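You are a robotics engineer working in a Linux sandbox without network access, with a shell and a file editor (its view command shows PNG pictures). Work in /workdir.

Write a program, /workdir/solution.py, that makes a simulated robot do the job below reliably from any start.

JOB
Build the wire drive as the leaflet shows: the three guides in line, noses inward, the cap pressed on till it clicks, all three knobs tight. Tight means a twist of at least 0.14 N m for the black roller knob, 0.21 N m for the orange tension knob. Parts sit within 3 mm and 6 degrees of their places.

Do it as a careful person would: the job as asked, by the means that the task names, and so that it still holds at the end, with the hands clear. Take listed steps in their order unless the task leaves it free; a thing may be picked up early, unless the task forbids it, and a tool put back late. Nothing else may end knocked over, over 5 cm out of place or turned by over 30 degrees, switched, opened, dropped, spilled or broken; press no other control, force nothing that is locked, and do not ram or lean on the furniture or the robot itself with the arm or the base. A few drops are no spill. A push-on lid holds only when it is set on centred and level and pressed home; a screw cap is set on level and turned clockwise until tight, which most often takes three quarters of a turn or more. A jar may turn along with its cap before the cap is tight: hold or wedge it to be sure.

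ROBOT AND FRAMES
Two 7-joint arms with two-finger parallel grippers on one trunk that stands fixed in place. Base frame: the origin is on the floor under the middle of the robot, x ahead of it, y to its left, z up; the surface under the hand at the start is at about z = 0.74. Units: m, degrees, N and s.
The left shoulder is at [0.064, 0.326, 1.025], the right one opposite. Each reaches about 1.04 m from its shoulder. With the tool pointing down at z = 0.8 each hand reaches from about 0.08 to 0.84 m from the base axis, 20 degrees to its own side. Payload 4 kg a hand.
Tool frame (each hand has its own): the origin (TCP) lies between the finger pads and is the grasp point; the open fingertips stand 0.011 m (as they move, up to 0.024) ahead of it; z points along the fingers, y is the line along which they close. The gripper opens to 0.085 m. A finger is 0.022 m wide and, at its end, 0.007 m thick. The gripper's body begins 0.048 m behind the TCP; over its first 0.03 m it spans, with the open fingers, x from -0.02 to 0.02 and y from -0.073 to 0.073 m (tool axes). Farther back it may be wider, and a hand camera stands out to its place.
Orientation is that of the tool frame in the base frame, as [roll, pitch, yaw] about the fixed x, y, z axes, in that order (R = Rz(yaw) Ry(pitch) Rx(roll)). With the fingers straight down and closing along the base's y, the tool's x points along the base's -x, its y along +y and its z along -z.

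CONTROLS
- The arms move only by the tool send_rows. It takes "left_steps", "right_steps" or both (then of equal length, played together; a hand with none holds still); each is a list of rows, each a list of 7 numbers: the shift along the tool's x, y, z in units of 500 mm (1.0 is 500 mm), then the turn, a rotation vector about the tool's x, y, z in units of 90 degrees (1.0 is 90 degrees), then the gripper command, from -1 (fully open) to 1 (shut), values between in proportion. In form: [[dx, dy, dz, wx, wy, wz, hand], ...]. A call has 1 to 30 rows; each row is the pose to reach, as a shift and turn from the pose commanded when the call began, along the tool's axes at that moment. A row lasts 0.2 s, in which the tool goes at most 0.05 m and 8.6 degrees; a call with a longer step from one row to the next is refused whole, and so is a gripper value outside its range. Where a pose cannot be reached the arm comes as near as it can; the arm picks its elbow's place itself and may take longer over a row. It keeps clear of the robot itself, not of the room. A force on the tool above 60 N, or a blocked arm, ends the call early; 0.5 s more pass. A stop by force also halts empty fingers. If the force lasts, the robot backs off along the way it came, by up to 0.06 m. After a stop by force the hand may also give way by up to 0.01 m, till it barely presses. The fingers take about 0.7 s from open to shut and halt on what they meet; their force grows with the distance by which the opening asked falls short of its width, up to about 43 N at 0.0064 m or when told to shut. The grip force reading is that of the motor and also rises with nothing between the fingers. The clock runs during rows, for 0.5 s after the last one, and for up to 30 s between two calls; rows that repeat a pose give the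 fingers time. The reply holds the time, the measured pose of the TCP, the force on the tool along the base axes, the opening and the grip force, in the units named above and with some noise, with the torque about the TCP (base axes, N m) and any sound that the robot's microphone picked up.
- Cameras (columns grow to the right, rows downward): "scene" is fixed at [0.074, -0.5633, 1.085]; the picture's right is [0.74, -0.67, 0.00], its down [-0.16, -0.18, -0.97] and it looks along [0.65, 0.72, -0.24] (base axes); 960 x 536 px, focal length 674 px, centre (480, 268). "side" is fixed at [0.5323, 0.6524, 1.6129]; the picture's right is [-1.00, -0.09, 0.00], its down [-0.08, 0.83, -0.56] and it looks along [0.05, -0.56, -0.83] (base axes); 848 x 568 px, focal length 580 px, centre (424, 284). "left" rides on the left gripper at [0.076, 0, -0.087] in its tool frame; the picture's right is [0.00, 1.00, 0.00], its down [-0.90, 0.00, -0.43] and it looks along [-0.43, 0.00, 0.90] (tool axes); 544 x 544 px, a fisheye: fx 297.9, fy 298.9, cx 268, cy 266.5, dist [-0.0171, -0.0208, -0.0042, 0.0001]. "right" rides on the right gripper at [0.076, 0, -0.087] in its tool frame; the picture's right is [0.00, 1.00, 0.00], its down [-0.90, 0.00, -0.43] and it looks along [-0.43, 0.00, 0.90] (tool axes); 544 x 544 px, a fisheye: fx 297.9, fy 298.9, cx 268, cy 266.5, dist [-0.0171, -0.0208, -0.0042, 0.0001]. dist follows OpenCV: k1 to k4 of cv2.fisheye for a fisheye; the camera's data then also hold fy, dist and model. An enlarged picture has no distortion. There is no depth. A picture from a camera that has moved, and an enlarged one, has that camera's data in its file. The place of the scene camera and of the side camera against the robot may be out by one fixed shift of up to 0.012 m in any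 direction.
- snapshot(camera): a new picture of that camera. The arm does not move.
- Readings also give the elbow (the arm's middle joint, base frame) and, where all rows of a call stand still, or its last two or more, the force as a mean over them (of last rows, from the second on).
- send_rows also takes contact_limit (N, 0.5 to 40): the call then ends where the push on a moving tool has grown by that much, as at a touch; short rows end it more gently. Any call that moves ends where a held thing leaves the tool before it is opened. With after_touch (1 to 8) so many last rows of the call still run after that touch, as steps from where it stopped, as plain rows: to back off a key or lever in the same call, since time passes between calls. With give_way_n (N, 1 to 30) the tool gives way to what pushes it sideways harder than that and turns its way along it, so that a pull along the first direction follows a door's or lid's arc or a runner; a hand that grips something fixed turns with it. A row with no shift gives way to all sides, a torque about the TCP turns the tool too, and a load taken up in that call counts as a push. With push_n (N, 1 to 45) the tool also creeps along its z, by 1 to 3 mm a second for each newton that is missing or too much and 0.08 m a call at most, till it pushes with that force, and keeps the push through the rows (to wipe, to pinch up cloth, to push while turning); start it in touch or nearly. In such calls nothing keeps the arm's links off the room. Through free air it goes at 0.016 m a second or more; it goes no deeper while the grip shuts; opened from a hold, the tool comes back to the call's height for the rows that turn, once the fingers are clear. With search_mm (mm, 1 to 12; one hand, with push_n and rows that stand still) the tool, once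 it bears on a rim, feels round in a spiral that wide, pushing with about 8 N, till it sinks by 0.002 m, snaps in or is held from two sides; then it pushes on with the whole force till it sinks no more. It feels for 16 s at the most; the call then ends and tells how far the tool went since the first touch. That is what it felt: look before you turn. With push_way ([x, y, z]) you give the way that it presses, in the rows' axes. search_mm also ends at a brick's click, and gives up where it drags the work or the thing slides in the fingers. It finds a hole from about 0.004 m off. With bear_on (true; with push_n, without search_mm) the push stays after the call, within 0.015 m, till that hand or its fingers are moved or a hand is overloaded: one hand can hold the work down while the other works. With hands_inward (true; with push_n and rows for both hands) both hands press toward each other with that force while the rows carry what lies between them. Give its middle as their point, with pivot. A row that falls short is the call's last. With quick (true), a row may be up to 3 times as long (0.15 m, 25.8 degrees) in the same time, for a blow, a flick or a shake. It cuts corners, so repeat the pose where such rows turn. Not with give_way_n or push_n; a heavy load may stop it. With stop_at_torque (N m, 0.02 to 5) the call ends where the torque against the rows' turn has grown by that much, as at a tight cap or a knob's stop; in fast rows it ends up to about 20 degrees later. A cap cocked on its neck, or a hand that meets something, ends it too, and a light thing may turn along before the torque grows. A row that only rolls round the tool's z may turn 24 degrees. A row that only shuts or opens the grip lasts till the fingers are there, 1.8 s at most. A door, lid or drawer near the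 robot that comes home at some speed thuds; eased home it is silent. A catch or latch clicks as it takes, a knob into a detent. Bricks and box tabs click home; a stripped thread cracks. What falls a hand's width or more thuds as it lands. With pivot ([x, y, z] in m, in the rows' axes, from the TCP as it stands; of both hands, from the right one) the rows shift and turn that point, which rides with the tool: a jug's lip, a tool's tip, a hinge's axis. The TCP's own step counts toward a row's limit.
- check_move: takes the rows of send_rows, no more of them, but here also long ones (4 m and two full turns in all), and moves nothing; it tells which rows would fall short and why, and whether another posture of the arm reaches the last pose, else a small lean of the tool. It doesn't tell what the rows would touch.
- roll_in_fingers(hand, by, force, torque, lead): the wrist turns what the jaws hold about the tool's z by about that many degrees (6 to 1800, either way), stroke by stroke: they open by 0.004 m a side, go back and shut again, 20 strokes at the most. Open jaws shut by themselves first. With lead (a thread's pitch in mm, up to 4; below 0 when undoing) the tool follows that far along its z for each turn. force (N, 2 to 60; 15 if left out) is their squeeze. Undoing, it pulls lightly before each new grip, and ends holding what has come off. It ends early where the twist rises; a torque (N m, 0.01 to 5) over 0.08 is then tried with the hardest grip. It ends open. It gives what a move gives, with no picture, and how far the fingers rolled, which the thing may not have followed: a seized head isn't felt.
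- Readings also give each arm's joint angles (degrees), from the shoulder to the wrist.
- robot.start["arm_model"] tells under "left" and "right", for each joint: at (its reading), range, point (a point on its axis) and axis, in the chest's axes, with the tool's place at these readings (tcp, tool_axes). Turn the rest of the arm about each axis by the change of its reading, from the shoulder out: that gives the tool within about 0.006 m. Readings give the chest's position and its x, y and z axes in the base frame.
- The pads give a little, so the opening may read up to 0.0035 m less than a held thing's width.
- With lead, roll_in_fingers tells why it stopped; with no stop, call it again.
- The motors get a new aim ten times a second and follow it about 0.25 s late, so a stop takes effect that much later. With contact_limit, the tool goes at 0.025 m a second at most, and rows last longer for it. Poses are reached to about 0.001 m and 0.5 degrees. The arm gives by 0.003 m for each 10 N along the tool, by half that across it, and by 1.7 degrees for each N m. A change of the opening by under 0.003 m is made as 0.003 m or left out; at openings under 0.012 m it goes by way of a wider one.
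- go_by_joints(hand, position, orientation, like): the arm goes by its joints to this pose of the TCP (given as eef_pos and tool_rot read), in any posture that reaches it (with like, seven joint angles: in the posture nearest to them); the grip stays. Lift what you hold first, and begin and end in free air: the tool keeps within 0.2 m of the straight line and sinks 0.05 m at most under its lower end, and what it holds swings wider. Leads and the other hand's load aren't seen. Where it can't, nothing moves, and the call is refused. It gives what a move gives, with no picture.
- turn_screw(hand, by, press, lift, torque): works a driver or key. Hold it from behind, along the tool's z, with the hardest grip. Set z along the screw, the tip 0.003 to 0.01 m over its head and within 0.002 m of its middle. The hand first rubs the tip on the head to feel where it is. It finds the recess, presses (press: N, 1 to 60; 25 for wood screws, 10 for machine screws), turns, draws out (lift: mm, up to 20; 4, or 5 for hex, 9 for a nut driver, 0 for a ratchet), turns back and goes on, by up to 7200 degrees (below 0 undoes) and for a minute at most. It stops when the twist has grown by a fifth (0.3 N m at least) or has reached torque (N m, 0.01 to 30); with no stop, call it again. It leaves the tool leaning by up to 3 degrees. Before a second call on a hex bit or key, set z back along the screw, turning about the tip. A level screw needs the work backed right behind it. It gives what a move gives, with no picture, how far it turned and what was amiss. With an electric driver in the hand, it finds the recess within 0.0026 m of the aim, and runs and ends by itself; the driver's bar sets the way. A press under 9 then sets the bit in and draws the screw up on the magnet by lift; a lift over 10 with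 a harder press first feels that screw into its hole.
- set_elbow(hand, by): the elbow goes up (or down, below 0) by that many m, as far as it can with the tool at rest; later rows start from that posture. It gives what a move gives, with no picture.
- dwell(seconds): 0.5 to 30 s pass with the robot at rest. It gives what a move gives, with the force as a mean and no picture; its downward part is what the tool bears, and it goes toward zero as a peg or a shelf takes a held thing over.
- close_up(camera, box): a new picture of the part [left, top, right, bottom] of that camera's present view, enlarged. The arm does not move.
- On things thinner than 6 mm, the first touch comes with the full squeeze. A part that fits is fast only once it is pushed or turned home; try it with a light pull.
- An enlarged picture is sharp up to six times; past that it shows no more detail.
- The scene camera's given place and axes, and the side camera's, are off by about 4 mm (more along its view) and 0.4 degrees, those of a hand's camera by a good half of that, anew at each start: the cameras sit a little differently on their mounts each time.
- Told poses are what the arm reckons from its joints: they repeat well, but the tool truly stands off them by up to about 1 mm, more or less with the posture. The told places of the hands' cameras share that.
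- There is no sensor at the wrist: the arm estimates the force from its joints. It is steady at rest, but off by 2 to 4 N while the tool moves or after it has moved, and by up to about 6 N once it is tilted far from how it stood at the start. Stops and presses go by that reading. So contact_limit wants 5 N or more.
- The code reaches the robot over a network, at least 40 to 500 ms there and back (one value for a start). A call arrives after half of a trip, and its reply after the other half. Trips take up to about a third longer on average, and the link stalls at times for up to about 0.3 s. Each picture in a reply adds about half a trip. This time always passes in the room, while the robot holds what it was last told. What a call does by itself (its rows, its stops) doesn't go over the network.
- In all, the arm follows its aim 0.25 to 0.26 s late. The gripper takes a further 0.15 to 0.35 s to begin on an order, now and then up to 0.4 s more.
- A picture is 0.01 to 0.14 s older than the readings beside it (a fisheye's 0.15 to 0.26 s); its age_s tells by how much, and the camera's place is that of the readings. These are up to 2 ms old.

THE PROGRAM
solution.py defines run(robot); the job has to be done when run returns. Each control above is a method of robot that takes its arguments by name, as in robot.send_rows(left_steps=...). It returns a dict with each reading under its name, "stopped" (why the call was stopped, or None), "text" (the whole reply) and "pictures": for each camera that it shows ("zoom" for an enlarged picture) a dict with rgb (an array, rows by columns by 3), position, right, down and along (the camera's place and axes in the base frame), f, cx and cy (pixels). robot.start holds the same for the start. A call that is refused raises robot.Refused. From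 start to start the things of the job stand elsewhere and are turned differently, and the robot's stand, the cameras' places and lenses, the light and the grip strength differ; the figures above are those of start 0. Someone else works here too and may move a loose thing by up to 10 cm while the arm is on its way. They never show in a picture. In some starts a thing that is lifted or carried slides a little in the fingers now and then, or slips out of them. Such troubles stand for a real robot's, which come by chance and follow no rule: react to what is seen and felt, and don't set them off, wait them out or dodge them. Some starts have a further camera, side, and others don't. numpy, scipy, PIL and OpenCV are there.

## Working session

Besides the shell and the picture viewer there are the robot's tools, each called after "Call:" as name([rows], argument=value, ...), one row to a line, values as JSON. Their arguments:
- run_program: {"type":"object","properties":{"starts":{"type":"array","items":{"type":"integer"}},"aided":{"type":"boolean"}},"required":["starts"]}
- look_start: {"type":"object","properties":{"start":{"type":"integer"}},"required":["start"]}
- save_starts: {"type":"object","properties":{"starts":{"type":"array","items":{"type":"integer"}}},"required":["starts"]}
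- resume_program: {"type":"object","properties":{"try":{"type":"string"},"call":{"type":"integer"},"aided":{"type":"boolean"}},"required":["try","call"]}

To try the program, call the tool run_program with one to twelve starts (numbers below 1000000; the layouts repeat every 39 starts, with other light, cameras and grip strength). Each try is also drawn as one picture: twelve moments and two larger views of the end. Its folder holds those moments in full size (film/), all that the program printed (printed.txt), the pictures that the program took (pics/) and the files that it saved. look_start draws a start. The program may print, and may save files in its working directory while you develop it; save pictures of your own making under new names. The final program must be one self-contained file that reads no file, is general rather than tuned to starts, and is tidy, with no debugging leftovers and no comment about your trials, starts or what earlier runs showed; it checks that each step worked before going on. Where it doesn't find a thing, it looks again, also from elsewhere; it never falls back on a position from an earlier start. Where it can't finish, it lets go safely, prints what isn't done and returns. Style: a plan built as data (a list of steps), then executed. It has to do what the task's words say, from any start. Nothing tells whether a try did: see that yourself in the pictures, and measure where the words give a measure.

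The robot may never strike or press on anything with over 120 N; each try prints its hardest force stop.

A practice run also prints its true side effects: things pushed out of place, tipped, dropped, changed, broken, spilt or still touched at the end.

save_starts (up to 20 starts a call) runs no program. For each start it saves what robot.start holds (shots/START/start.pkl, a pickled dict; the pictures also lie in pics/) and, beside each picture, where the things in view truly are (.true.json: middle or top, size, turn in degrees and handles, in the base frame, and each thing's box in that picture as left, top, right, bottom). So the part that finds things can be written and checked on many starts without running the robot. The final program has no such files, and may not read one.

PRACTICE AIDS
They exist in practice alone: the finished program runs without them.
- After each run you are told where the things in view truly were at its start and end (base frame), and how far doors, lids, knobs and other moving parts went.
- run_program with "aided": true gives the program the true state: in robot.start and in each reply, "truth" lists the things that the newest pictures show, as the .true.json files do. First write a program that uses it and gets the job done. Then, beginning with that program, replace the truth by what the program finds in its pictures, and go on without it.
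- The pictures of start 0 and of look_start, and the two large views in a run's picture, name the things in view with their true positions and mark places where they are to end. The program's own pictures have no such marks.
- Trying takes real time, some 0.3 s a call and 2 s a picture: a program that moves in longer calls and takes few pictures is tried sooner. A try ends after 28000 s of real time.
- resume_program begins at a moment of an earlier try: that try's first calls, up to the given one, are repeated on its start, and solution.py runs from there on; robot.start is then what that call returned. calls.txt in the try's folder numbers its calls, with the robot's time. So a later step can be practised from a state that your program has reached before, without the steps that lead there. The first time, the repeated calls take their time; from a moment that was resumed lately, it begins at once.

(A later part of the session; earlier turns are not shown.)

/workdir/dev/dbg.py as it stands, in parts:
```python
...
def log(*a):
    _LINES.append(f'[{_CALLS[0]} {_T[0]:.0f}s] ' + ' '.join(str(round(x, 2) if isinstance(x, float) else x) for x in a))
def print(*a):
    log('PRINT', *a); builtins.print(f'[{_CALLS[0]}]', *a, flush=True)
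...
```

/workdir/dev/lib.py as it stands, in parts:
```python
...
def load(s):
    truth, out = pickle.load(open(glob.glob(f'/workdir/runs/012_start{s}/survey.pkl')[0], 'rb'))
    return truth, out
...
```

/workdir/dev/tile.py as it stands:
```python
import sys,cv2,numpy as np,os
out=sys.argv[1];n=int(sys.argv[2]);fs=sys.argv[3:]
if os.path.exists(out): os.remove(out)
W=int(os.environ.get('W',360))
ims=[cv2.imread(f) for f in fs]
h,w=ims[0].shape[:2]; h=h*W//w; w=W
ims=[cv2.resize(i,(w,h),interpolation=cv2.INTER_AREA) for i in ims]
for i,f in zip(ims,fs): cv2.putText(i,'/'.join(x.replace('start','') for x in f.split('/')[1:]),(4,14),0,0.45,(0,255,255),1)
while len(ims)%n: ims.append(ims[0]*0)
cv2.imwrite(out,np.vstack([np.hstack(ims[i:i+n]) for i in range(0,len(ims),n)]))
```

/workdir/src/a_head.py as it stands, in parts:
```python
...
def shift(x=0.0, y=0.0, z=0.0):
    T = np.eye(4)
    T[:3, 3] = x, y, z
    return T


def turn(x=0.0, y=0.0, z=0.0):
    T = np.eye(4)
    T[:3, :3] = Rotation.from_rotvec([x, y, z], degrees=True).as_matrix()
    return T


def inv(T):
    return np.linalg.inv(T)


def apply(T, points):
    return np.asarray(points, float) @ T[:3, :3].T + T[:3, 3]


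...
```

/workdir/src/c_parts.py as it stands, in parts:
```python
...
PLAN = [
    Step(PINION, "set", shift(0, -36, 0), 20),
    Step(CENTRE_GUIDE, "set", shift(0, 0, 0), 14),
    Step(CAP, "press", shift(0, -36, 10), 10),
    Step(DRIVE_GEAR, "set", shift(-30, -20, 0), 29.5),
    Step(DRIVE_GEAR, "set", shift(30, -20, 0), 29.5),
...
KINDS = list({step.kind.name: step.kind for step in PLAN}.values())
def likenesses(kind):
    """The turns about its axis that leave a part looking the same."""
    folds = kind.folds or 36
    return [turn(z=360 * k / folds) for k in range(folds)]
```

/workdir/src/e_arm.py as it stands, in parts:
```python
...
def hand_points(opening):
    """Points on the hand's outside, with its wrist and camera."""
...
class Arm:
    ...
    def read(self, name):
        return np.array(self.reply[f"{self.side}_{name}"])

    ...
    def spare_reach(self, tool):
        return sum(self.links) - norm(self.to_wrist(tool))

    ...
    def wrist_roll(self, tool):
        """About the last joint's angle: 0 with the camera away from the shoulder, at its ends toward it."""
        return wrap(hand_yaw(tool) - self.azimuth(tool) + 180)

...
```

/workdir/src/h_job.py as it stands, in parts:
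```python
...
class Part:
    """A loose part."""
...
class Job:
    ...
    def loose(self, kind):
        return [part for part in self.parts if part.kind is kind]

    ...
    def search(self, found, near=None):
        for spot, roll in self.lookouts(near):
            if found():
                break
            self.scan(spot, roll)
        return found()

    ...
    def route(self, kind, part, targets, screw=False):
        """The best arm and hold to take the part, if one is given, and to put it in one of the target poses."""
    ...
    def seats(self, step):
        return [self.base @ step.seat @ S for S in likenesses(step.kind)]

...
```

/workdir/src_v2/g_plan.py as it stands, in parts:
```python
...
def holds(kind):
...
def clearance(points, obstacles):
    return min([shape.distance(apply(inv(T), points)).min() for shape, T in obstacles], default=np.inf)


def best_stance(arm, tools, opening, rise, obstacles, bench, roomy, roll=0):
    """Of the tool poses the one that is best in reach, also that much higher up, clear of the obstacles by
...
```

View /tmp/a.png

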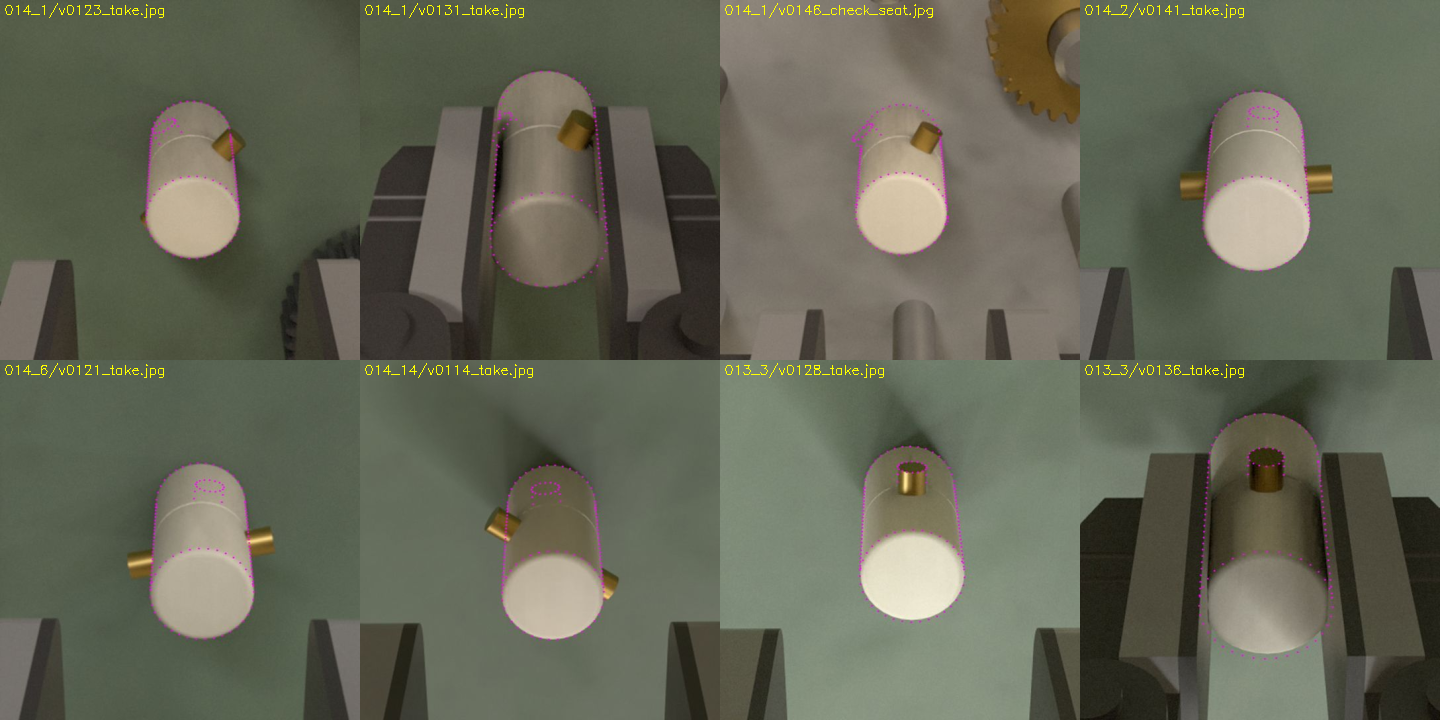

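```bash
cd /workdir && echo == 14; grep -A22 -m1 "TAKE blue" runs/014_start14/log.txt | cut -c1-210 ; echo == 9; grep -A28 -m1 "TAKE blue" runs/014_start9/log.txt | grep -v "move\|base" | cut -c1-210; echo == 17;  grep -A14 -m1 "TAKE orange" runs/014_start17/log.txt | cut -c1-210; for s in 8 17; do grep -B4 "PRINT.*did not close" runs/014_start$s/log.txt | cut -c1-200; done
```

```text
== 14
[442 961s] TAKE blue inlet guide [ 482.09 -179.91] 0.49 left 0 Grip(heading=90, width=18, tips=14) rolls 10.29 107.82
[445 966s]   take blue inlet guide 0.88 147 [-2.24 -1.92  0.    0.    0.   -0.14] depth -0.75 v0445_take
[447 969s]   move {'contact_limit': 8} [0.05 0.22 0.19 0.05 0.22 0.33] [-0.5  0.4  0. ] 
[453 975s]   take blue inlet guide 0.86 129 [ 0.47 -0.76 -0.    0.    0.    0.29] depth 1.29 v0453_take
[453 975s]   gripped 18.1 29.6 [ 0.64 -0.46 -0.31  0.27 -0.32 -0.29] ('true', array([-8.61, -0.52, 21.83]), 0)
[458 984s]   base sight_base 0.86 [ 0.63  0.79 -0.   -0.   -0.   -0.11] v0458_base
[459 984s]   hold-fit [-0.05 -0.08  0.25 -0.27  0.87 -0.64] depth 2.93 0.74 18.1 v0459_hold ('true', array([-8.03,  0.39, 21.43]), 0)
[465 992s]   move {'contact_limit': 10} [-0.25  0.33  1.78  0.04 -0.03 -0.08] [-0.3  0.4  5.1] 
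[466 992s]   hold-fit [-0.11 -0.05 -7.21  0.65 -0.44 -0.46] depth 2.74 0.5 18.1 v0466_hold ('true', array([-8.34, -0.25, 21.56]), 0)
[466 992s] PRINT blue inlet guide: it has slid in the fingers
[466 992s] RECOVER [569.1 171.5 855.5] 18.1
[467 994s] SET DOWN [389.22   0.08 777.8 ]
[474 1006s]   move {'contact_limit': 8} [ 0.08  0.42  1.7   0.07  0.02 -0.01] [-1.2  1.1  1.1] stopped in row 12 (left hand): the force on the tool changed
[476 1009s] TAKE blue inlet guide [390.07   0.46] 0.17 left 0 Grip(heading=90, width=18, tips=14) rolls 74.95 107.61
[480 1014s]   take blue inlet guide 0.85 149 [ 0.   -0.1   0.    0.    0.    0.31] depth -0.1 v0480_take
[482 1017s]   move {'contact_limit': 8} [ 0.13 -0.26  0.09 -0.24  0.21 -0.09] [ 0.2 -0.1  0.6] 
[488 1023s]   take blue inlet guide 0.8 141 [ 0.11 -0.03 -0.    0.   -0.   -0.09] depth 3.05 v0488_take
[488 1023s]   gripped 18.1 30.1 [-0.19 -0.21 -0.71  0.2  -0.4   0.09] ('true', array([-8.94,  0.01, 21.45]), 0)
[492 1029s]   base sight_base 0.86 [ 0.01 -0.39 -0.   -0.   -0.    0.01] v0492_base
[493 1029s]   hold-fit [-0.04  0.06  0.96 -0.13  2.32 -0.46] depth 3.22 0.75 18.1 v0493_hold ('true', array([-9.48,  0.09, 21.11]), 1)
[499 1037s]   move {'contact_limit': 10} [ 0.2  -0.21  2.08 -0.07  0.2  -0.46] [0.1 0.6 4.1] 
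[500 1037s]   hold-fit [-0.09 -0.11 -6.08 -0.83  0.47 -0.37] depth 1.48 0.55 18.1 v0500_hold ('true', array([-9.15,  0.19, 21.51]), 0)
[500 1037s] PRINT blue inlet guide: it does not go on
== 9
[481 982s] TAKE blue inlet guide [ 779.24 -200.84] 5.23 right 10 Grip(heading=0, width=14, tips=22.5) rolls -17.47 148.08
[484 985s]   take blue inlet guide 0.87 161 [ 0.55 -2.65  0.   -0.    0.    0.23] depth -0.74 v0484_take
[492 994s]   take blue inlet guide 0.91 132 [ 1.   -0.31 -0.    0.   -0.    1.  ] depth 0.51 v0492_take
[492 994s]   gripped 14.0 23.5 [ 0.33  0.8   0.37  0.27 -0.   -1.  ] ('true', array([ 1.83, -9.91, 32.45]), 0)
[492 994s] SET DOWN [446.22   0.59 787.33]
[500 1013s] TAKE blue inlet guide [439.42  -0.14] 1.68 right 0 Grip(heading=0, width=14, tips=22.5) rolls -34.71 -21.95
[505 1023s]   take blue inlet guide 0.85 162 [-0.22 -0.25  0.    0.    0.   -0.02] depth -1.99 v0505_take
[513 1032s]   take blue inlet guide 0.89 117 [ 0.03 -0.29 -0.    0.   -0.    1.1 ] depth 1.53 v0513_take
[513 1032s]   gripped 14.0 22.9 [-0.38  0.03 -0.29 -0.02 -0.11 -1.1 ] ('true', array([-0.09,  9.55, 30.43]), 0)
[518 1036s]   hold-fit [-0.02  0.12  0.46 -0.17  1.36 -0.11] depth 1.93 0.9 14.0 v0518_hold ('true', array([ 1.01,  9.64, 30.01]), 0)
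[523 1042s]   hold-fit [-0.06  0.1  -7.73  1.06 -0.48 -0.53] depth 0.24 0.62 14.0 v0523_hold ('true', array([ 0.33,  9.52, 30.37]), 0)
[523 1042s] PRINT blue inlet guide: it has slid in the fingers
[523 1042s] RECOVER [620.1 -39.6 864.4] 14.0
[524 1044s] SET DOWN [439.93   0.38 786.4 ]
[531 1055s] TAKE blue inlet guide [439.35   0.61] 0.73 right 0 Grip(heading=0, width=14, tips=22.5) rolls -26.1 -21.96
[535 1059s]   take blue inlet guide 0.87 164 [-1.25  4.    0.   -0.    0.   -0.71] depth -0.99 v0535_take
[543 1068s]   take blue inlet guide 0.73 117 [ 0.06  0.48  0.    0.    0.   -5.14] depth -0.66 v0543_take
[543 1068s]   gripped 14.0 22.7 [ 0.61 -0.13  0.31 -0.    0.18  5.14] ('true', array([ 0.61,  9.39, 30.98]), 0)
[548 1073s]   hold-fit [ 0.02  0.17 -0.23 -0.11  0.32 -0.83] depth -0.76 0.66 14.0 v0548_hold ('true', array([ 0.33,  9.28, 30.57]), 0)
[555 1090s]   call send_rows heard None stopped in row 3 (right hand): it sank and bears again, or is held from two sides; the commanded pose is now the measured one {} [620.1 -39.5 864.9] [ 28.6  52.3   2.6  5
== 17
[637 1149s] TAKE orange tension knob [488.9  -44.14] 0.79 right 0 Grip(heading=18, width=28.5, tips=18) rolls -82.14 81.48
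[641 1156s]   call set_elbow heard None None {} [ 330.  -478.7 1000.2] [ 23.8   3.2  56.5 113.6  -3.1  64.5 -84.8] 
[644 1162s]   take orange tension knob 0.9 97 [-2.65 -1.29  0.    0.    0.   -0.41] depth -2.84 v0644_take
[646 1165s]   move {'contact_limit': 8} [ 0.14 -0.27  0.24 -0.06  0.22 -0.04] [ 1.8 -0.3  1.5] 
[652 1171s]   take orange tension knob 0.81 106 [-0.58 -0.38 -0.    0.   -0.    0.2 ] depth 0.93 v0652_take
[652 1171s]   gripped 28.9 26.4 [ 0.6  -0.06 -0.16  0.25 -0.11 -0.2 ] ('true', array([-0.55,  0.1 , 24.4 ]), 0)
[657 1180s]   base sight_base 0.81 [-1.28  0.87 -0.   -0.    0.   -0.29] v0657_base
[658 1180s]   hold-fit [-0.02 -0.14  0.03  0.28 -0.06  0.04] depth 1.15 0.92 28.9 v0658_hold ('true', array([-1.73,  0.09, 24.3 ]), 0)
[664 1185s]   move {'contact_limit': 10} [ 0.77  0.57  2.93  0.09 -0.15  0.33] [1.5 2.5 5. ] 
[665 1185s]   hold-fit [-0.   -0.21  0.73  0.33  0.15  1.83] depth 0.63 0.87 28.9 v0665_hold ('true', array([-2.  , -0.29, 24.71]), 0)
[665 1185s]   leeway [-170, 70]
[669 1196s]   check_seat orange tension knob 0.67 102 [ 0.79 -3.5  -0.    0.    0.    7.45] depth 0.5 v0669_check_seat
[669 1196s] PRINT orange tension knob: it is not on its seat
[669 1196s] RECOVER [662.8 -17.5 916.8] 33.8
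[675 1204s] SCAN (array([488.9 , -44.14]),) 0 False
[157 243s] TAKE yellow shaft cap [818.26 422.07] 2.52 left 10 Grip(heading=0, width=18, tips=4) rolls 3.33 4.0
[163 251s]   take yellow shaft cap 0.96 95 [ 0.01  0.91 -0.   -0.    0.    0.  ] depth 0.9 v0163_take
[165 255s]   move {'contact_limit': 8} [-0.33 -0.4  -0.05  0.02 -0.1  -0.2 ] [-1.5  1.5  1. ] 
[171 260s]   take yellow shaft cap 0.0 0 [-3.6 -3.6  0.   0.   0.   0. ] depth 0.0 v0171_take
[171 260s] PRINT yellow shaft cap: the fingers did not close on it as they should
[177 253s] TAKE yellow shaft cap [610.23 413.81] 0.03 left 0 Grip(heading=0, width=18, tips=4) rolls 31.33 33.79
[180 258s]   take yellow shaft cap 0.92 96 [ 0.35  4.36 -0.   -0.    0.    0.  ] depth 2.35 v0180_take
[182 261s]   move {'contact_limit': 8} [-0.48  1.03 -0.31 -0.15 -0.13 -0.  ] [-0.6 -0.5 -1.3] 
[188 266s]   take yellow shaft cap 0.34 80 [-0.07 -0.29 -0.    0.    0.    0.  ] depth 4.59 v0188_take
[188 266s] PRINT yellow shaft cap: the fingers did not close on it as they should
--
[239 331s] TAKE black drive gear [459.15 425.51] 1.08 left 0 Grip(heading=0, width=22, tips=12.5) rolls -7.13 6.01
[243 337s]   take black drive gear 0.54 343 [-2.36  0.36 -0.    0.   -0.   -0.02] depth 1.84 v0243_take
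[245 340s]   move {'contact_limit': 8} [ 0.01 -0.26  0.04  0.1   0.01  0.19] [-0.2 -1.2 -2. ] 
[251 345s]   take black drive gear -0.0 110 [-2.03 -1.72  0.    0.    0.    1.6 ] depth -0.24 v0251_take
[251 345s] PRINT black drive gear: the fingers did not close on it as they should
```

```bash
cd /workdir && echo == 0; grep -A40 -m1 "TAKE orange" runs/014_start0/log.txt | cut -c1-170 | tail -32; grep -c stroke runs/014_start0/log.txt; tail -8 runs/014_start0/log.txt | cut -c1-170; echo; grep -h -E "stroke|  sight " runs/014_start{1,2,4,19}/log.txt | grep -v roll_in| cut -c1-130 | sed 's/stopped in row/row/' | head -48
```

```text
== 0
[633 1207s]   leeway [-95, 40]
[637 1217s]   check_seat orange tension knob 0.79 92 [-0.37 -0.77  0.   -0.    0.   12.67] depth -1.51 v0637_check_seat
[641 1224s]   base sight_base 0.82 [ 0.   -0.17  0.    0.    0.   -0.02] v0641_base
[641 1224s] REACH screw right 10 14.82
[643 1227s]   move {'contact_limit': 8} [-0.26 -0.63 -0.51  0.61  0.08  0.17] [-0.5 -1.7  1. ] 
[643 1227s]   leeway [-95, 40]
[646 1235s]   call send_rows heard None stopped in row 12 (right hand): the torque grew by the amount asked; the commanded pose is now the measured one {} [710.6 -22.3 89
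[647 1237s]   stroke (135, 'stopped in row 12 (right hand): the torque grew by the amount asked; the commanded pose is now the measured one')
[648 1237s]   sight orange tension knob 0.78 92 [-2.5  -1.94  0.   -0.    0.   -1.37] depth -7.12 v0648_sight
[648 1237s]   leeway [-85, 55]
[651 1248s]   stroke (54.0, None)
[652 1248s]   sight orange tension knob 0.8 92 [-3.19  0.86  0.    0.    0.   16.81] depth -6.84 v0652_sight
[652 1248s]   leeway [-30, 105]
[656 1262s]   stroke (135, None)
[656 1262s]   leeway [0, 140]
[660 1281s]   stroke (140, None)
[660 1281s]   leeway [0, 135]
[664 1297s]   stroke (135, None)
[664 1297s]   leeway [0, 140]
[668 1315s]   stroke (140, None)
[668 1315s]   leeway [0, 140]
[672 1331s]   stroke (140, None)
[672 1331s]   leeway [0, 140]
[676 1347s]   stroke (140, None)
[676 1347s]   leeway [0, 140]
[680 1362s]   stroke (140, None)
[680 1362s]   leeway [0, 0]
[683 1372s]   stroke (0, None)
[683 1372s]   leeway [0, 0]
[686 1383s]   stroke (0, None)
[686 1383s]   leeway [0, 0]
[689 1393s]   stroke (0, None)
626
[2507 7582s]   leeway [0, 135]
[2511 7600s]   stroke (135, None)
[2512 7600s]   sight orange tension knob 0.83 92 [0.01 0.02 0.   0.   0.   1.3 ] depth -0.02 v2512_sight
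[2512 7600s]   leeway [0, 135]
[2515 7613s]   call send_rows heard None stopped in row 30 (right hand): the torque grew by the amount asked; the commanded pose is now the measured one {} [708.3 -10.8 8
[2516 7615s]   stroke (54.0, 'stopped in row 30 (right hand): the torque grew by the amount asked; the commanded pose is now the measured one')
[2517 7615s]   sight orange tension knob 0.79 92 [ -0.06   0.03   0.    -0.    -0.   -12.4 ] depth 0.03 v2517_sight
[2521 7623s] PRINT The wire drive is built.

[336 703s]   sight black roller knob 0.82 159 [ 1.3   0.38 -0.   -0.    0.    1.53] depth 0.23 v0336_sight
[339 710s]   stroke (67.5, 'row 3 (left hand): the torque grew by the amount asked; the commanded pose is now the measu
[340 710s]   sight black roller knob 0.81 161 [ 1.5  0.3 -0.  -0.   0.  -0.4] depth 0.52 v0340_sight
[386 944s]   sight black roller knob 0.78 160 [ 0.58  0.37 -0.   -0.    0.    3.27] depth 0.45 v0386_sight
[389 951s]   stroke (67.5, 'row 5 (left hand): the torque grew by the amount asked; the commanded pose is now the measu
[390 951s]   sight black roller knob 0.8 161 [ 0.79  0.32 -0.   -0.    0.   -0.5 ] depth 0.48 v0390_sight
[579 1402s]   sight orange tension knob 0.86 103 [  0.86  -1.07   0.     0.     0.   -17.98] depth -1.84 v0579_sight
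[582 1408s]   stroke (54.0, 'row 3 (left hand): the torque grew by the amount asked; the commanded pose is now the meas
[583 1408s]   sight orange tension knob 0.86 104 [ 1.08 -1.11  0.    0.    0.   17.44] depth -1.62 v0583_sight
[399 668s]   sight black roller knob 0.8 161 [ 0.35  0.11 -0.   -0.    0.    1.89] depth 0.17 v0399_sight
[402 672s]   stroke (67.5, 'row 3 (left hand): the torque grew by the amount asked; the commanded pose is now the measu
[403 672s]   sight black roller knob 0.79 161 [ 0.34  0.14 -0.   -0.    0.    0.66] depth 0.06 v0403_sight
[443 887s]   sight black roller knob 0.82 161 [ 0.68  0.05 -0.   -0.    0.    4.18] depth 0.09 v0443_sight
[446 892s]   stroke (67.5, 'row 6 (left hand): the torque grew by the amount asked; the commanded pose is now the measu
[447 892s]   sight black roller knob 0.83 159 [ 0.76  0.02 -0.   -0.    0.   -0.31] depth 0.18 v0447_sight
[686 1350s]   sight orange tension knob 0.82 105 [  1.67  -0.62   0.     0.     0.   -16.56] depth -0.65 v0686_sight
[689 1355s]   stroke (54.0, 'row 3 (right hand): the torque grew by the amount asked; the commanded pose is now the mea
[690 1355s]   sight orange tension knob 0.83 104 [ 1.53 -0.5  -0.   -0.   -0.   16.59] depth 0.03 v0690_sight
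[379 728s]   sight black roller knob 0.7 159 [ 0.2   0.04 -0.    0.    0.    1.52] depth 0.61 v0379_sight
[382 734s]   stroke (67.5, 'row 3 (right hand): the torque grew by the amount asked; the commanded pose is now the meas
[383 734s]   sight black roller knob 0.72 161 [ 0.14  0.03 -0.    0.    0.    1.54] depth 0.79 v0383_sight
[433 968s]   sight black roller knob 0.78 161 [ 0.09  0.07 -0.    0.    0.    0.71] depth 0.63 v0433_sight
[436 974s]   stroke (67.5, 'row 3 (left hand): the torque grew by the amount asked; the commanded pose is now the measu
[437 974s]   sight black roller knob 0.78 160 [ 0.11  0.1  -0.    0.    0.    0.12] depth 0.63 v0437_sight
[622 1392s]   sight orange tension knob 0.71 104 [-0.16 -0.15  0.   -0.   -0.   17.1 ] depth -0.02 v0622_sight
[625 1397s]   stroke (54.0, 'row 3 (right hand): the torque grew by the amount asked; the commanded pose is now the mea
[626 1397s]   sight orange tension knob 0.74 104 [-0.11 -0.03 -0.   -0.   -0.   16.71] depth 0.05 v0626_sight
[382 689s]   sight black roller knob 0.81 159 [ 0.11  0.16 -0.    0.   -0.    1.63] depth 0.55 v0382_sight
[385 694s]   stroke (67.5, 'row 2 (left hand): the torque grew by the amount asked; the commanded pose is now the measu
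[386 694s]   sight black roller knob 0.81 161 [ 0.15  0.19 -0.    0.   -0.    1.57] depth 0.63 v0386_sight
[432 918s]   sight black roller knob 0.76 161 [  0.06   0.75  -0.     0.     0.   -10.46] depth 3.4 v0432_sight
[435 924s]   stroke (67.5, 'row 4 (left hand): the torque grew by the amount asked; the commanded pose is now the measu
[436 924s]   sight black roller knob 0.75 159 [  0.07   0.88  -0.     0.     0.   -10.15] depth 3.3 v0436_sight
[647 1390s]   sight orange tension knob 0.83 104 [ 0.38 -0.52  0.   -0.   -0.   17.11] depth -0.41 v0647_sight
[650 1395s]   stroke (54.0, 'row 3 (left hand): the torque grew by the amount asked; the commanded pose is now the meas
[651 1395s]   sight orange tension knob 0.82 104 [ 0.37 -0.53  0.   -0.   -0.   16.85] depth -0.72 v0651_sight
```

```bash
cd /workdir && cat dev/lib.py; python3 - <<'EOF'
import pickle
t=pickle.load(open('truth0.pkl','rb')); print(type(t), list(t)[:3] if isinstance(t,dict) else len(t))
k=list(t)[0]; print(t[k][:2] if isinstance(t,dict) else t[0])
s=pickle.load(open('shots/13/start.pkl','rb')); print(s.keys()); print(s['arm_model']['right'])
EOF
python3 dev/tile.py /tmp/a.png 3 runs/014_start17/v0188_take.jpg runs/014_start14/v0466_hold.jpg runs/014_start9/v0543_take.jpg; grep -n -A12 "TAKE blue" runs/014_start9/log.txt | tail -40 | sed -n '12,30p' | cut -c1-200
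```

```text
import glob, pickle, sys, time
exec(''.join(open(f).read() for f in sorted(glob.glob('/workdir/src/*.py'))))
np.set_printoptions(precision=2, suppress=True, linewidth=200)
def mk(p, cam, tool, opening=85):
    v = View(p, cam); v.tool = tool; v.hand = (hand_shape(opening), tool); return v
def load(s):
    truth, out = pickle.load(open(glob.glob(f'/workdir/runs/012_start{s}/survey.pkl')[0], 'rb'))
    return truth, out
STARTS = [0, 1, 2, 4, 5, 6, 8, 9, 13, 14, 17, 18]
def tile(ims, n, path, size=None):
    if size: ims = [cv2.resize(i, (size, size), interpolation=cv2.INTER_AREA) for i in ims]
    ims = list(ims)
    while len(ims) % n: ims.append(ims[0] * 0)
    cv2.imwrite(path, np.vstack([np.hstack(ims[i:i + n]) for i in range(0, len(ims), n)])[..., ::-1])
<class 'dict'> [0, 1, 2]
[{'name': 'wire drive base', 'centre': [0.666, -0.014, 0.798], 'size': [0.19, 0.135, 0.117], 'yaw': -94.0, 'tilt': 0, 'foot_top_z': [0.74, 0.857], 'box': [247, 286, 374, 401]}, {'name': 'brass pinion', 'centre': [0.51, 0.032, 0.745], 'size': [0.027, 0.027, 0.01], 'yaw': -146.0, 'tilt': 0, 'foot_top_z': [0.74, 0.75], 'box': [337, 223, 360, 246]}]
dict_keys(['stopped', 'text', 'time_s', 'left_eef_pos', 'left_tool_rot', 'left_contact_force', 'left_ft_torque', 'left_gripper_width', 'left_finger_force', 'left_joint angles', 'left_elbow', 'right_eef_pos', 'right_tool_rot', 'right_contact_force', 'right_ft_torque', 'right_gripper_width', 'right_finger_force', 'right_joint angles', 'right_elbow', 'chest position', 'chest axes', 'pictures', 'arm_model'])
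{'at': [20.51, 21.67, -18.09, 68.2, 6.57, 91.11, 142.7], 'range': [[-175.0, 175.0], [-126.0, 126.0], [-175.0, 175.0], [2.0, 145.0], [-175.0, 175.0], [-117.0, 117.0], [-175.0, 175.0]], 'point': [[0.06, -0.33, -0.1284], [0.0619, -0.335, 0.0], [0.1369, -0.3138, 0.1955], [0.2058, -0.2816, 0.3918], [0.3678, -0.1503, 0.3965], [0.452, -0.0861, 0.3985], [0.4518, -0.0859, 0.2311]], 'axis': [[0.0, 0.0, 1.0], [-0.3503, 0.9366, 0.0], [-0.3458, -0.1293, -0.9293], [-0.6033, 0.7892, 0.1147], [-0.7957, -0.6054, -0.0192], [-0.6056, 0.7958, 0.0004], [0.0003, -0.0002, 1.0]], 'slides': [False, False, False, False, False, False, False], 'tcp': [0.4518, -0.0859, 0.089], 'tool_axes': [[-1.0, 0.0005, 0.0003], [0.0005, 1.0, 0.0002], [-0.0003, 0.0002, -1.0]]}
209-[524 1044s] SET DOWN [439.93   0.38 786.4 ]
210-[529 1052s]   move {'contact_limit': 8} [-0.43  0.32  2.1   0.35  0.28 -0.  ] [-1.8 -1.3  3. ] 
211:[531 1055s] TAKE blue inlet guide [439.35   0.61] 0.73 right 0 Grip(heading=0, width=14, tips=22.5) rolls -26.1 -21.96
212-[535 1059s]   take blue inlet guide 0.87 164 [-1.25  4.    0.   -0.    0.   -0.71] depth -0.99 v0535_take
213-[537 1063s]   move {'contact_limit': 8} [ 0.3  -0.31  0.11  0.1   0.02  0.01] [-1.1 -0.2 -0.9] 
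214-[543 1068s]   take blue inlet guide 0.73 117 [ 0.06  0.48  0.    0.    0.   -5.14] depth -0.66 v0543_take
215-[543 1068s]   gripped 14.0 22.7 [ 0.61 -0.13  0.31 -0.    0.18  5.14] ('true', array([ 0.61,  9.39, 30.98]), 0)
216-[547 1073s]   base sight_base 0.75 [-0.34 -0.36 -0.   -0.   -0.    0.01] v0547_base
217-[548 1073s]   hold-fit [ 0.02  0.17 -0.23 -0.11  0.32 -0.83] depth -0.76 0.66 14.0 v0548_hold ('true', array([ 0.33,  9.28, 30.57]), 0)
218-[554 1080s]   move {'contact_limit': 10} [ 0.1   0.68  9.65 -0.02  0.19  0.11] [-1.2 -0.8  0.6] stopped in row 6 (right hand): the force on the tool changed
219-[555 1090s]   call send_rows heard None stopped in row 3 (right hand): it sank and bears again, or is held from two sides; the commanded pose is now the measured one {} [620.1 -39.5 864.9] [ 28.6 
220-chest axes: [[1.0, 0.0, 0.0], [0.0, 1.0, 0.0], [0.0, 0.0, 1.0]]
221-stopped in row 3 (right hand): it sank and bears again, or is held from two sides; the commanded pose is now the measured one
222-[556 1091s]   move {'contact_limit': 10} [ 0.    0.    1.85  0.   -0.    0.  ] [-1.1 -1.4  2.5] 
223-[557 1091s]   hold-fit [-0.06  0.15 -2.93  0.75 -1.42 -2.51] depth 3.69 0.55 14.0 v0557_hold ('true', array([-0.67,  9.5 , 30.81]), 2)
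--
228:[564 1104s] TAKE blue inlet guide [440.28  -0.1 ] 0.75 right 0 Grip(heading=0, width=14, tips=22.5) rolls -25.71 -21.94
229-[568 1108s]   take blue inlet guide 0.85 184 [-0.15 -1.16  0.    0.    0.    5.99] depth -2.4 v0568_take
230-[570 1112s]   move {'contact_limit': 8} [-0.53 -0.05  0.21  0.2  -0.24  0.06] [ 0.  -0.3 -0.3] 
```

View /tmp/a.png

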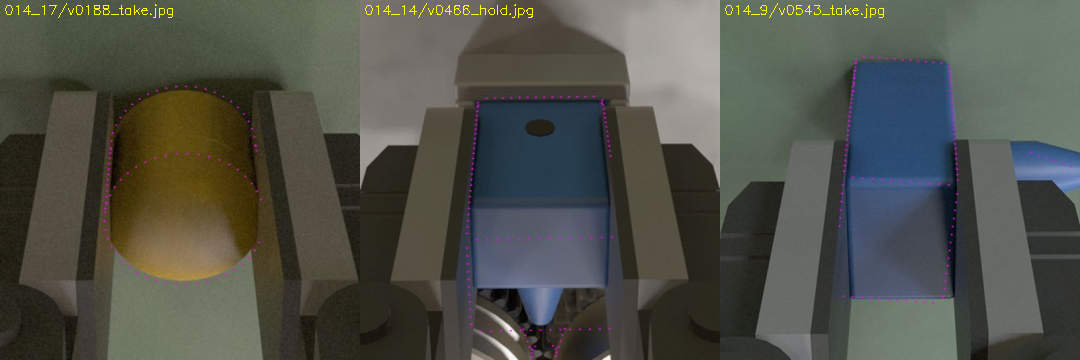

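```bash
cd /workdir && cat > dev/lib.py <<'EOF'
import glob, pickle, sys, time, json
exec(''.join(open(f).read() for f in sorted(glob.glob('/workdir/src/*.py'))))
np.set_printoptions(precision=2, suppress=True, linewidth=200)
class Fake:
    def __init__(s, n): s.start = pickle.load(open(f'/workdir/shots/{n}/start.pkl', 'rb'))
TRUTH = pickle.load(open('/workdir/truth0.pkl', 'rb'))
def true_pose(t):
    c = np.array(t['centre']) * 1000; R = turn(z=t['yaw'])
    if 'base' in t['name']: return shift(c[0], c[1], 818) @ R @ shift(y=-2.4)
    off = {'blue inlet guide': (-9.6, 0), 'brass outlet guide': (-9.6, 0), 'red pressure bridge': (0, -16.5)}.get(t['name'], (0, 0))
    return shift(c[0], c[1], 740) @ R @ shift(*off)
def tile(ims, n, path, size=None):
    if size: ims = [cv2.resize(i, (size, size), interpolation=cv2.INTER_AREA) for i in ims]
    ims = list(ims)
    while len(ims) % n: ims.append(ims[0] * 0)
    cv2.imwrite(path, np.vstack([np.hstack(ims[i:i + n]) for i in range(0, len(ims), n)])[..., ::-1])
EOF
cat > dev/t5.py <<'EOF'
exec(open('/workdir/dev/lib.py').read())
for n in map(int, sys.argv[1:]):
    job = Job(Fake(n)); job.bench.room += 100
    job.base = true_pose(TRUTH[n][0])
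    job.parts = [Part(next(k for k in KINDS if k.name == t['name']), true_pose(t)) for t in TRUTH[n][1:] if any(k.name == t['name'] for k in KINDS)]
    out = []
    for step in PLAN:
        kind = step.kind
        routes = [(p, job.route(kind, p, job.seats(step), step.action == 'screw')) for p in job.loose(kind)]
        part, r = min(routes, key=lambda r: r[1].cost)
        if r.cost > 5:
            put = job.route(kind, None, job.seats(step), step.action == 'screw')
            spot = shift(480, 0, 740); base = job.base; 
            bodies = job.bodies(but=part)
            tk = min((abs(h.tilt) / 4 + best_stance(a, [part.pose @ S @ h.tool for S in likenesses(kind)], h.grip.width + 14, 45, bodies, job.bench, 12).cost, h.tilt) for h in holds(kind) for a in job.arms)
            out.append(f'{kind.name[-12:]} {part.pose[:2,3].round()} route {r.cost:.1f} put {put.cost:.1f}/{put.hold and put.hold.tilt} take {tk[0]:.1f}/{tk[1]}')
        job.parts.remove(part); job.seated.append(step)
    print(n, len(TRUTH[n]), out, flush=True)
EOF
(python3 dev/t5.py 0 1 2 3 4 5 6 7 8 9 > /tmp/o1 &  python3 dev/t5.py 10 11 12 13 14 15 16 17 18 19 > /tmp/o2; wait); cat /tmp/o1 /tmp/o2
```

```text
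0 16 [' feed roller [893. 295.] route 9.1 put 1.8/0 take 6.0/20', 'ssure roller [ 840. -114.] route inf put 0.7/0 take 5.0/20', 'ssure bridge [616. 147.] route 11.2 put 2.5/0 take 1.0/0', 'tension knob [ 521. -233.] route 15.4 put 15.0/10 take 0.1/0']
1 16 []
2 16 ['outlet guide [ 800. -184.] route 7.4 put 0.4/0 take 3.3/10']
3 16 []
4 16 [' feed roller [613. 166.] route 6.3 put 2.1/0 take 0.0/0', ' roller knob [447. 289.] route 15.1 put 0.5/0 take 0.1/0', ' inlet guide [ 647. -289.] route 6.5 put 3.9/10 take 0.1/0']
5 16 [' roller knob [707. 173.] route 16.3 put 0.0/0 take 3.8/-10']
6 16 [' feed roller [742. 603.] route 6.4 put 1.6/0 take 2.5/10']
7 16 []
8 16 [' roller knob [841. 320.] route 17.3 put 0.1/0 take 4.5/10']
9 16 [' feed roller [517. 298.] route 5.3 put 1.8/0 take 0.0/0', ' roller knob [464. 373.] route 15.0 put 0.5/0 take 0.1/0', ' inlet guide [ 780. -204.] route 6.3 put 0.6/0 take 2.6/10']
10 16 []
11 16 []
12 16 []
13 16 ['brass pinion [664. 327.] route inf put 1.5/0 take 0.0/0', 'centre guide [628. -31.] route 5.8 put 0.9/0 take 3.2/10', 'ow shaft cap [679. 394.] route 7.9 put 0.6/0 take 0.0/0', 'k drive gear [633. 495.] route inf put 0.8/0 take 0.0/0', 'k drive gear [741. 420.] route 6.1 put 0.8/0 take 0.0/0', ' feed roller [713. 120.] route 6.5 put 1.6/0 take 0.0/0', ' feed roller [782. 189.] route 12.7 put 1.8/0 take 2.5/10', ' roller knob [731. 271.] route 17.9 put 0.5/0 take 0.1/0', 'ssure roller [ 788. -160.] route inf put 0.5/0 take inf/-30']
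14 16 ['tension knob [ 598. -230.] route 15.3 put 0.1/0 take 0.0/0']
15 16 []
16 16 []
17 16 ['centre guide [847. 299.] route 7.3 put 0.7/0 take 5.1/20', ' inlet guide [631. 178.] route 9.1 put 3.3/10 take 0.1/0']
18 16 ['ssure bridge [ 779. -139.] route 5.1 put 0.3/0 take 2.5/10']
19 16 ['outlet guide [ 735. -176.] route 10.3 put 0.9/0 take 0.2/0', 'tension knob [ 497. -366.] route 18.2 put 0.1/0 take 0.0/0']
```

```bash
cd /workdir && cat > /tmp/t.py <<'EOF'
exec(open('/workdir/dev/lib.py').read())
n=13
job = Job(Fake(n)); job.bench.room += 100
job.base = true_pose(TRUTH[n][0])
job.parts = [Part(next(k for k in KINDS if k.name == t['name']), true_pose(t)) for t in TRUTH[n][1:] if any(k.name == t['name'] for k in KINDS)]
part=[p for p in job.parts if abs(p.pose[0,3]-788)<3][0]
arm=job.arms[1]; print(arm.links, arm.hand_length, arm.shoulder, apply(inv(job.base), part.pose[:3,3]))
for seated in (0, 9):
    job.seated=PLAN[:seated]
    for tilt in (0,-3,3,-5,5,-10,10):
        TILTS=(tilt,)
        h=next(holds(part.kind)); rows=[]
        for S in likenesses(part.kind):
            tool=part.pose@S@h.tool
            rows.append((clearance(apply(tool,hand_points(52)), job.bodies(but=part)), arm.spare_reach(tool), arm.spare_reach(shift(z=45)@tool), arm.wrist_roll(tool)))
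        rows=np.array(rows); ok=rows[(rows[:,1]>0)&(abs(rows[:,3])<165)]
        print(seated, tilt, ok[np.argsort(-ok[:,0])[:2]].round(1).tolist())
EOF
python3 /tmp/t.py
```

```text
(np.float64(420.7921220745464), np.float64(314.45123628314775)) 309.5004038769578 [  60.1 -330.1 1024.8] [  13.66 -107.83  -78.  ]
0 0 []
0 -3 [[4.6, 1.9, -3.1, 157.3], [3.3, 0.6, -4.4, 148.1]]
0 3 [[11.9, 2.8, -2.2, -13.5], [11.1, 1.9, -3.1, -22.7]]
0 -5 [[1.9, 13.0, 7.9, 156.9], [-0.3, 10.8, 5.7, 147.6]]
0 5 [[8.7, 14.5, 9.4, -13.7], [8.5, 13.0, 7.9, -23.1]]
0 -10 [[1.4, 40.4, 35.4, 156.0], [-3.4, 35.9, 30.9, 146.3]]
0 10 [[3.6, 40.4, 35.4, -24.0], [2.7, 43.5, 38.4, -14.3]]
9 0 []
9 -3 [[-0.8, 0.6, -4.4, 148.1], [-0.8, 1.9, -3.1, 157.3]]
9 3 [[5.6, 2.8, -2.2, -13.5], [5.6, 1.9, -3.1, -22.7]]
9 -5 [[-0.3, 10.8, 5.7, 147.6], [-1.1, 13.0, 7.9, 156.9]]
9 5 [[3.6, 14.5, 9.4, -13.7], [3.6, 13.0, 7.9, -23.1]]
9 -10 [[-1.7, 40.4, 35.4, 156.0], [-3.4, 35.9, 30.9, 146.3]]
9 10 [[-2.2, 43.5, 38.4, -14.3], [-2.2, 40.4, 35.4, -24.0]]
```

```bash
cd /workdir && for s in 0 1 2 4 8 9 13 14 17 19; do echo -n "$s: "; grep -E "heard snap|contact_limit': 34" runs/014_start$s/log.txt | sed 's/; the commanded.*//' | cut -c1-130 | tr '\n' '|'; echo; done; grep -h "heard" runs/01[34]_start*/log.txt | awk '{print $6}' | sort | uniq -c; echo; python3 - <<'EOF'
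import glob,re,collections,numpy as np
d=collections.defaultdict(list)
for f in glob.glob('/workdir/runs/014_start*/log.txt'):
    kind=None; L=open(f).read().split('\n')
    for i,l in enumerate(L):
        m=re.search(r'TAKE (\D+) \[',l)
        if m: kind=m.group(1)
        m=re.search(r"move \{'contact_limit': 10\} \[(.*?)\] \[(.*?)\]",l)
        if m and 'hold-fit' in L[i-1]:
            g=np.array(m.group(1).split(),float); F=np.array(m.group(2).split(),float)
            d[kind].append((round(g[2]-2,1), 'S' if 'call send_rows' in L[i+1] else ''))
for k,v in d.items(): print(k, ' '.join(f'{a}{b}' for a,b in sorted(v)))
EOF
```

```text
0: [185 257s]   call send_rows heard snap None {} [629.2 -11.6 867.9] [ 36.4  57.8  16.2  46.3 -14.1  76.8 -99.9] |[185 257s]   move {'contact_limit': 34} [ 1.24 -0.06 13.84 -0.33 -0.46  0.1 ] [-4.   2.2 20. ] |
1: [181 306s]   call send_rows heard snap None {} [583.7  29.  868. ] [ 21.2  50.3 -18.9  64.5  16.   67.6   0. ] |[181 306s]   move {'contact_limit': 34} [ 0.5   0.05 14.17  0.17 -0.28 -0.07] [-4.   2.4 19.7] |
2: [253 329s]   call send_rows heard snap None {} [631.5  82.2 868. ] [ 40.8  55.4  42.2  60.6 -35.   75.2 -90.3] |[253 329s]   move {'contact_limit': 34} [ 0.78 -0.6  13.99 -0.12 -0.22  0.01] [-3.5  2.5 20.6] |
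4: [197 308s]   call send_rows heard snap None {} [645.9 -26.6 867.8] [ 23.4  57.7 -11.3  46.7   9.9  75.9 -18.9] |[197 308s]   move {'contact_limit': 34} [ 0.17  0.5  14.03  0.2  -0.37 -0.06] [-5.7 -2.1 18.6] |
8: [204 305s]   call send_rows heard snap None {} [574.7  79.5 858.2] [ 31.   39.5  10.2  87.1 -12.1  44.8  16.7] |
9: [180 257s]   call send_rows heard snap None {} [ 590.1 -114.2  856.9] [ 25.4  45.3   6.3  74.1  -5.   61.  -73. ] |
13: [297 484s]   call send_rows heard snap None {} [ 715.  -166.9  867.9] [ 17.8  59.9  13.2  41.2 -12.   79.3   6.2] |[297 484s]   move {'contact_limit': 34} [ 0.12  0.23 13.81  0.41 -0.42 -0.05] [-6.3 -0.1 19.2] |
14: [181 277s]   call send_rows heard snap None {} [533.9  99.1 868.4] [22.1 39.2 -6.1 84.6  4.5 56.  -9.6] |[181 277s]   move {'contact_limit': 34} [ 0.29 -0.56 14.53 -0.3  -0.31 -0.15] [-8.   4.5 22. ] |
17: [238 330s]   call send_rows heard snap None {} [666.1  71.  869.3] [23.1 56.5  0.2 47.9  0.  74.8  6.3] |[238 330s]   move {'contact_limit': 34} [ 0.85 -0.49 15.54 -0.12 -0.83  0.03] [-4.4  1.1 20.5] |
19: [220 318s]   call send_rows heard snap None {} [617.9 148.4 868.1] [13.  46.6 -9.6 70.   7.7 63.4 76.4] |[220 318s]   move {'contact_limit': 34} [ 0.35 -0.41 14.17 -0.28 -0.47 -0.  ] [-4.9  3.6 22. ] |
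      1 
    203 None
     14 snap
      4 thud

brass pinion -0.2 -0.1 -0.1 -0.0 0.0 -0.0 0.1 0.1 0.1 0.2 0.3 0.5
white centre guide -0.4 -0.2 -0.1 0.0 0.1 0.1 0.1 0.2 0.5 11.6S
yellow shaft cap -1.8 -1.6 -1.6 -1.6 -1.5 -1.5 -1.5 -1.4 -1.4 -1.3
black drive gear -0.2 -0.2 -0.2 -0.1 -0.1 -0.0 0.1 0.1 0.1 0.1 0.1 0.2 0.2 0.2 0.2 0.3 0.4 0.5 0.9 2.9S
grooved feed roller -0.4 -0.2 -0.2 -0.2 -0.2 -0.2 -0.1 -0.1 -0.1 0.0 0.0 -0.0 0.1 0.1 0.2 0.2 0.2 0.3 0.3 0.8
black roller knob -0.2 -0.1 0.0 0.0 0.1 0.1 0.2 0.2 0.2 0.4 0.4 0.4 0.5 0.5 0.5 0.6 0.7 0.7 1.4 1.5
geared pressure roller -0.3 -0.2 -0.2 -0.1 -0.1 -0.1 -0.1 0.0 0.0 -0.0 0.1 0.1 0.1 0.1 0.1 0.2 0.2 0.3 0.4
blue inlet guide -0.7 -0.2 -0.1 -0.1 -0.0 0.0 0.0 0.0 0.1 0.1 0.2 0.2 0.2 0.2 1.0 7.6S 7.8S
brass outlet guide -0.3 -0.2 0.0 0.0 0.0 -0.0 0.6
red pressure bridge -0.1 -0.0 -0.0 -0.0 0.1 0.2 0.2
orange tension knob 0.5 0.5 0.6 0.7 0.7 0.9 1.1
```

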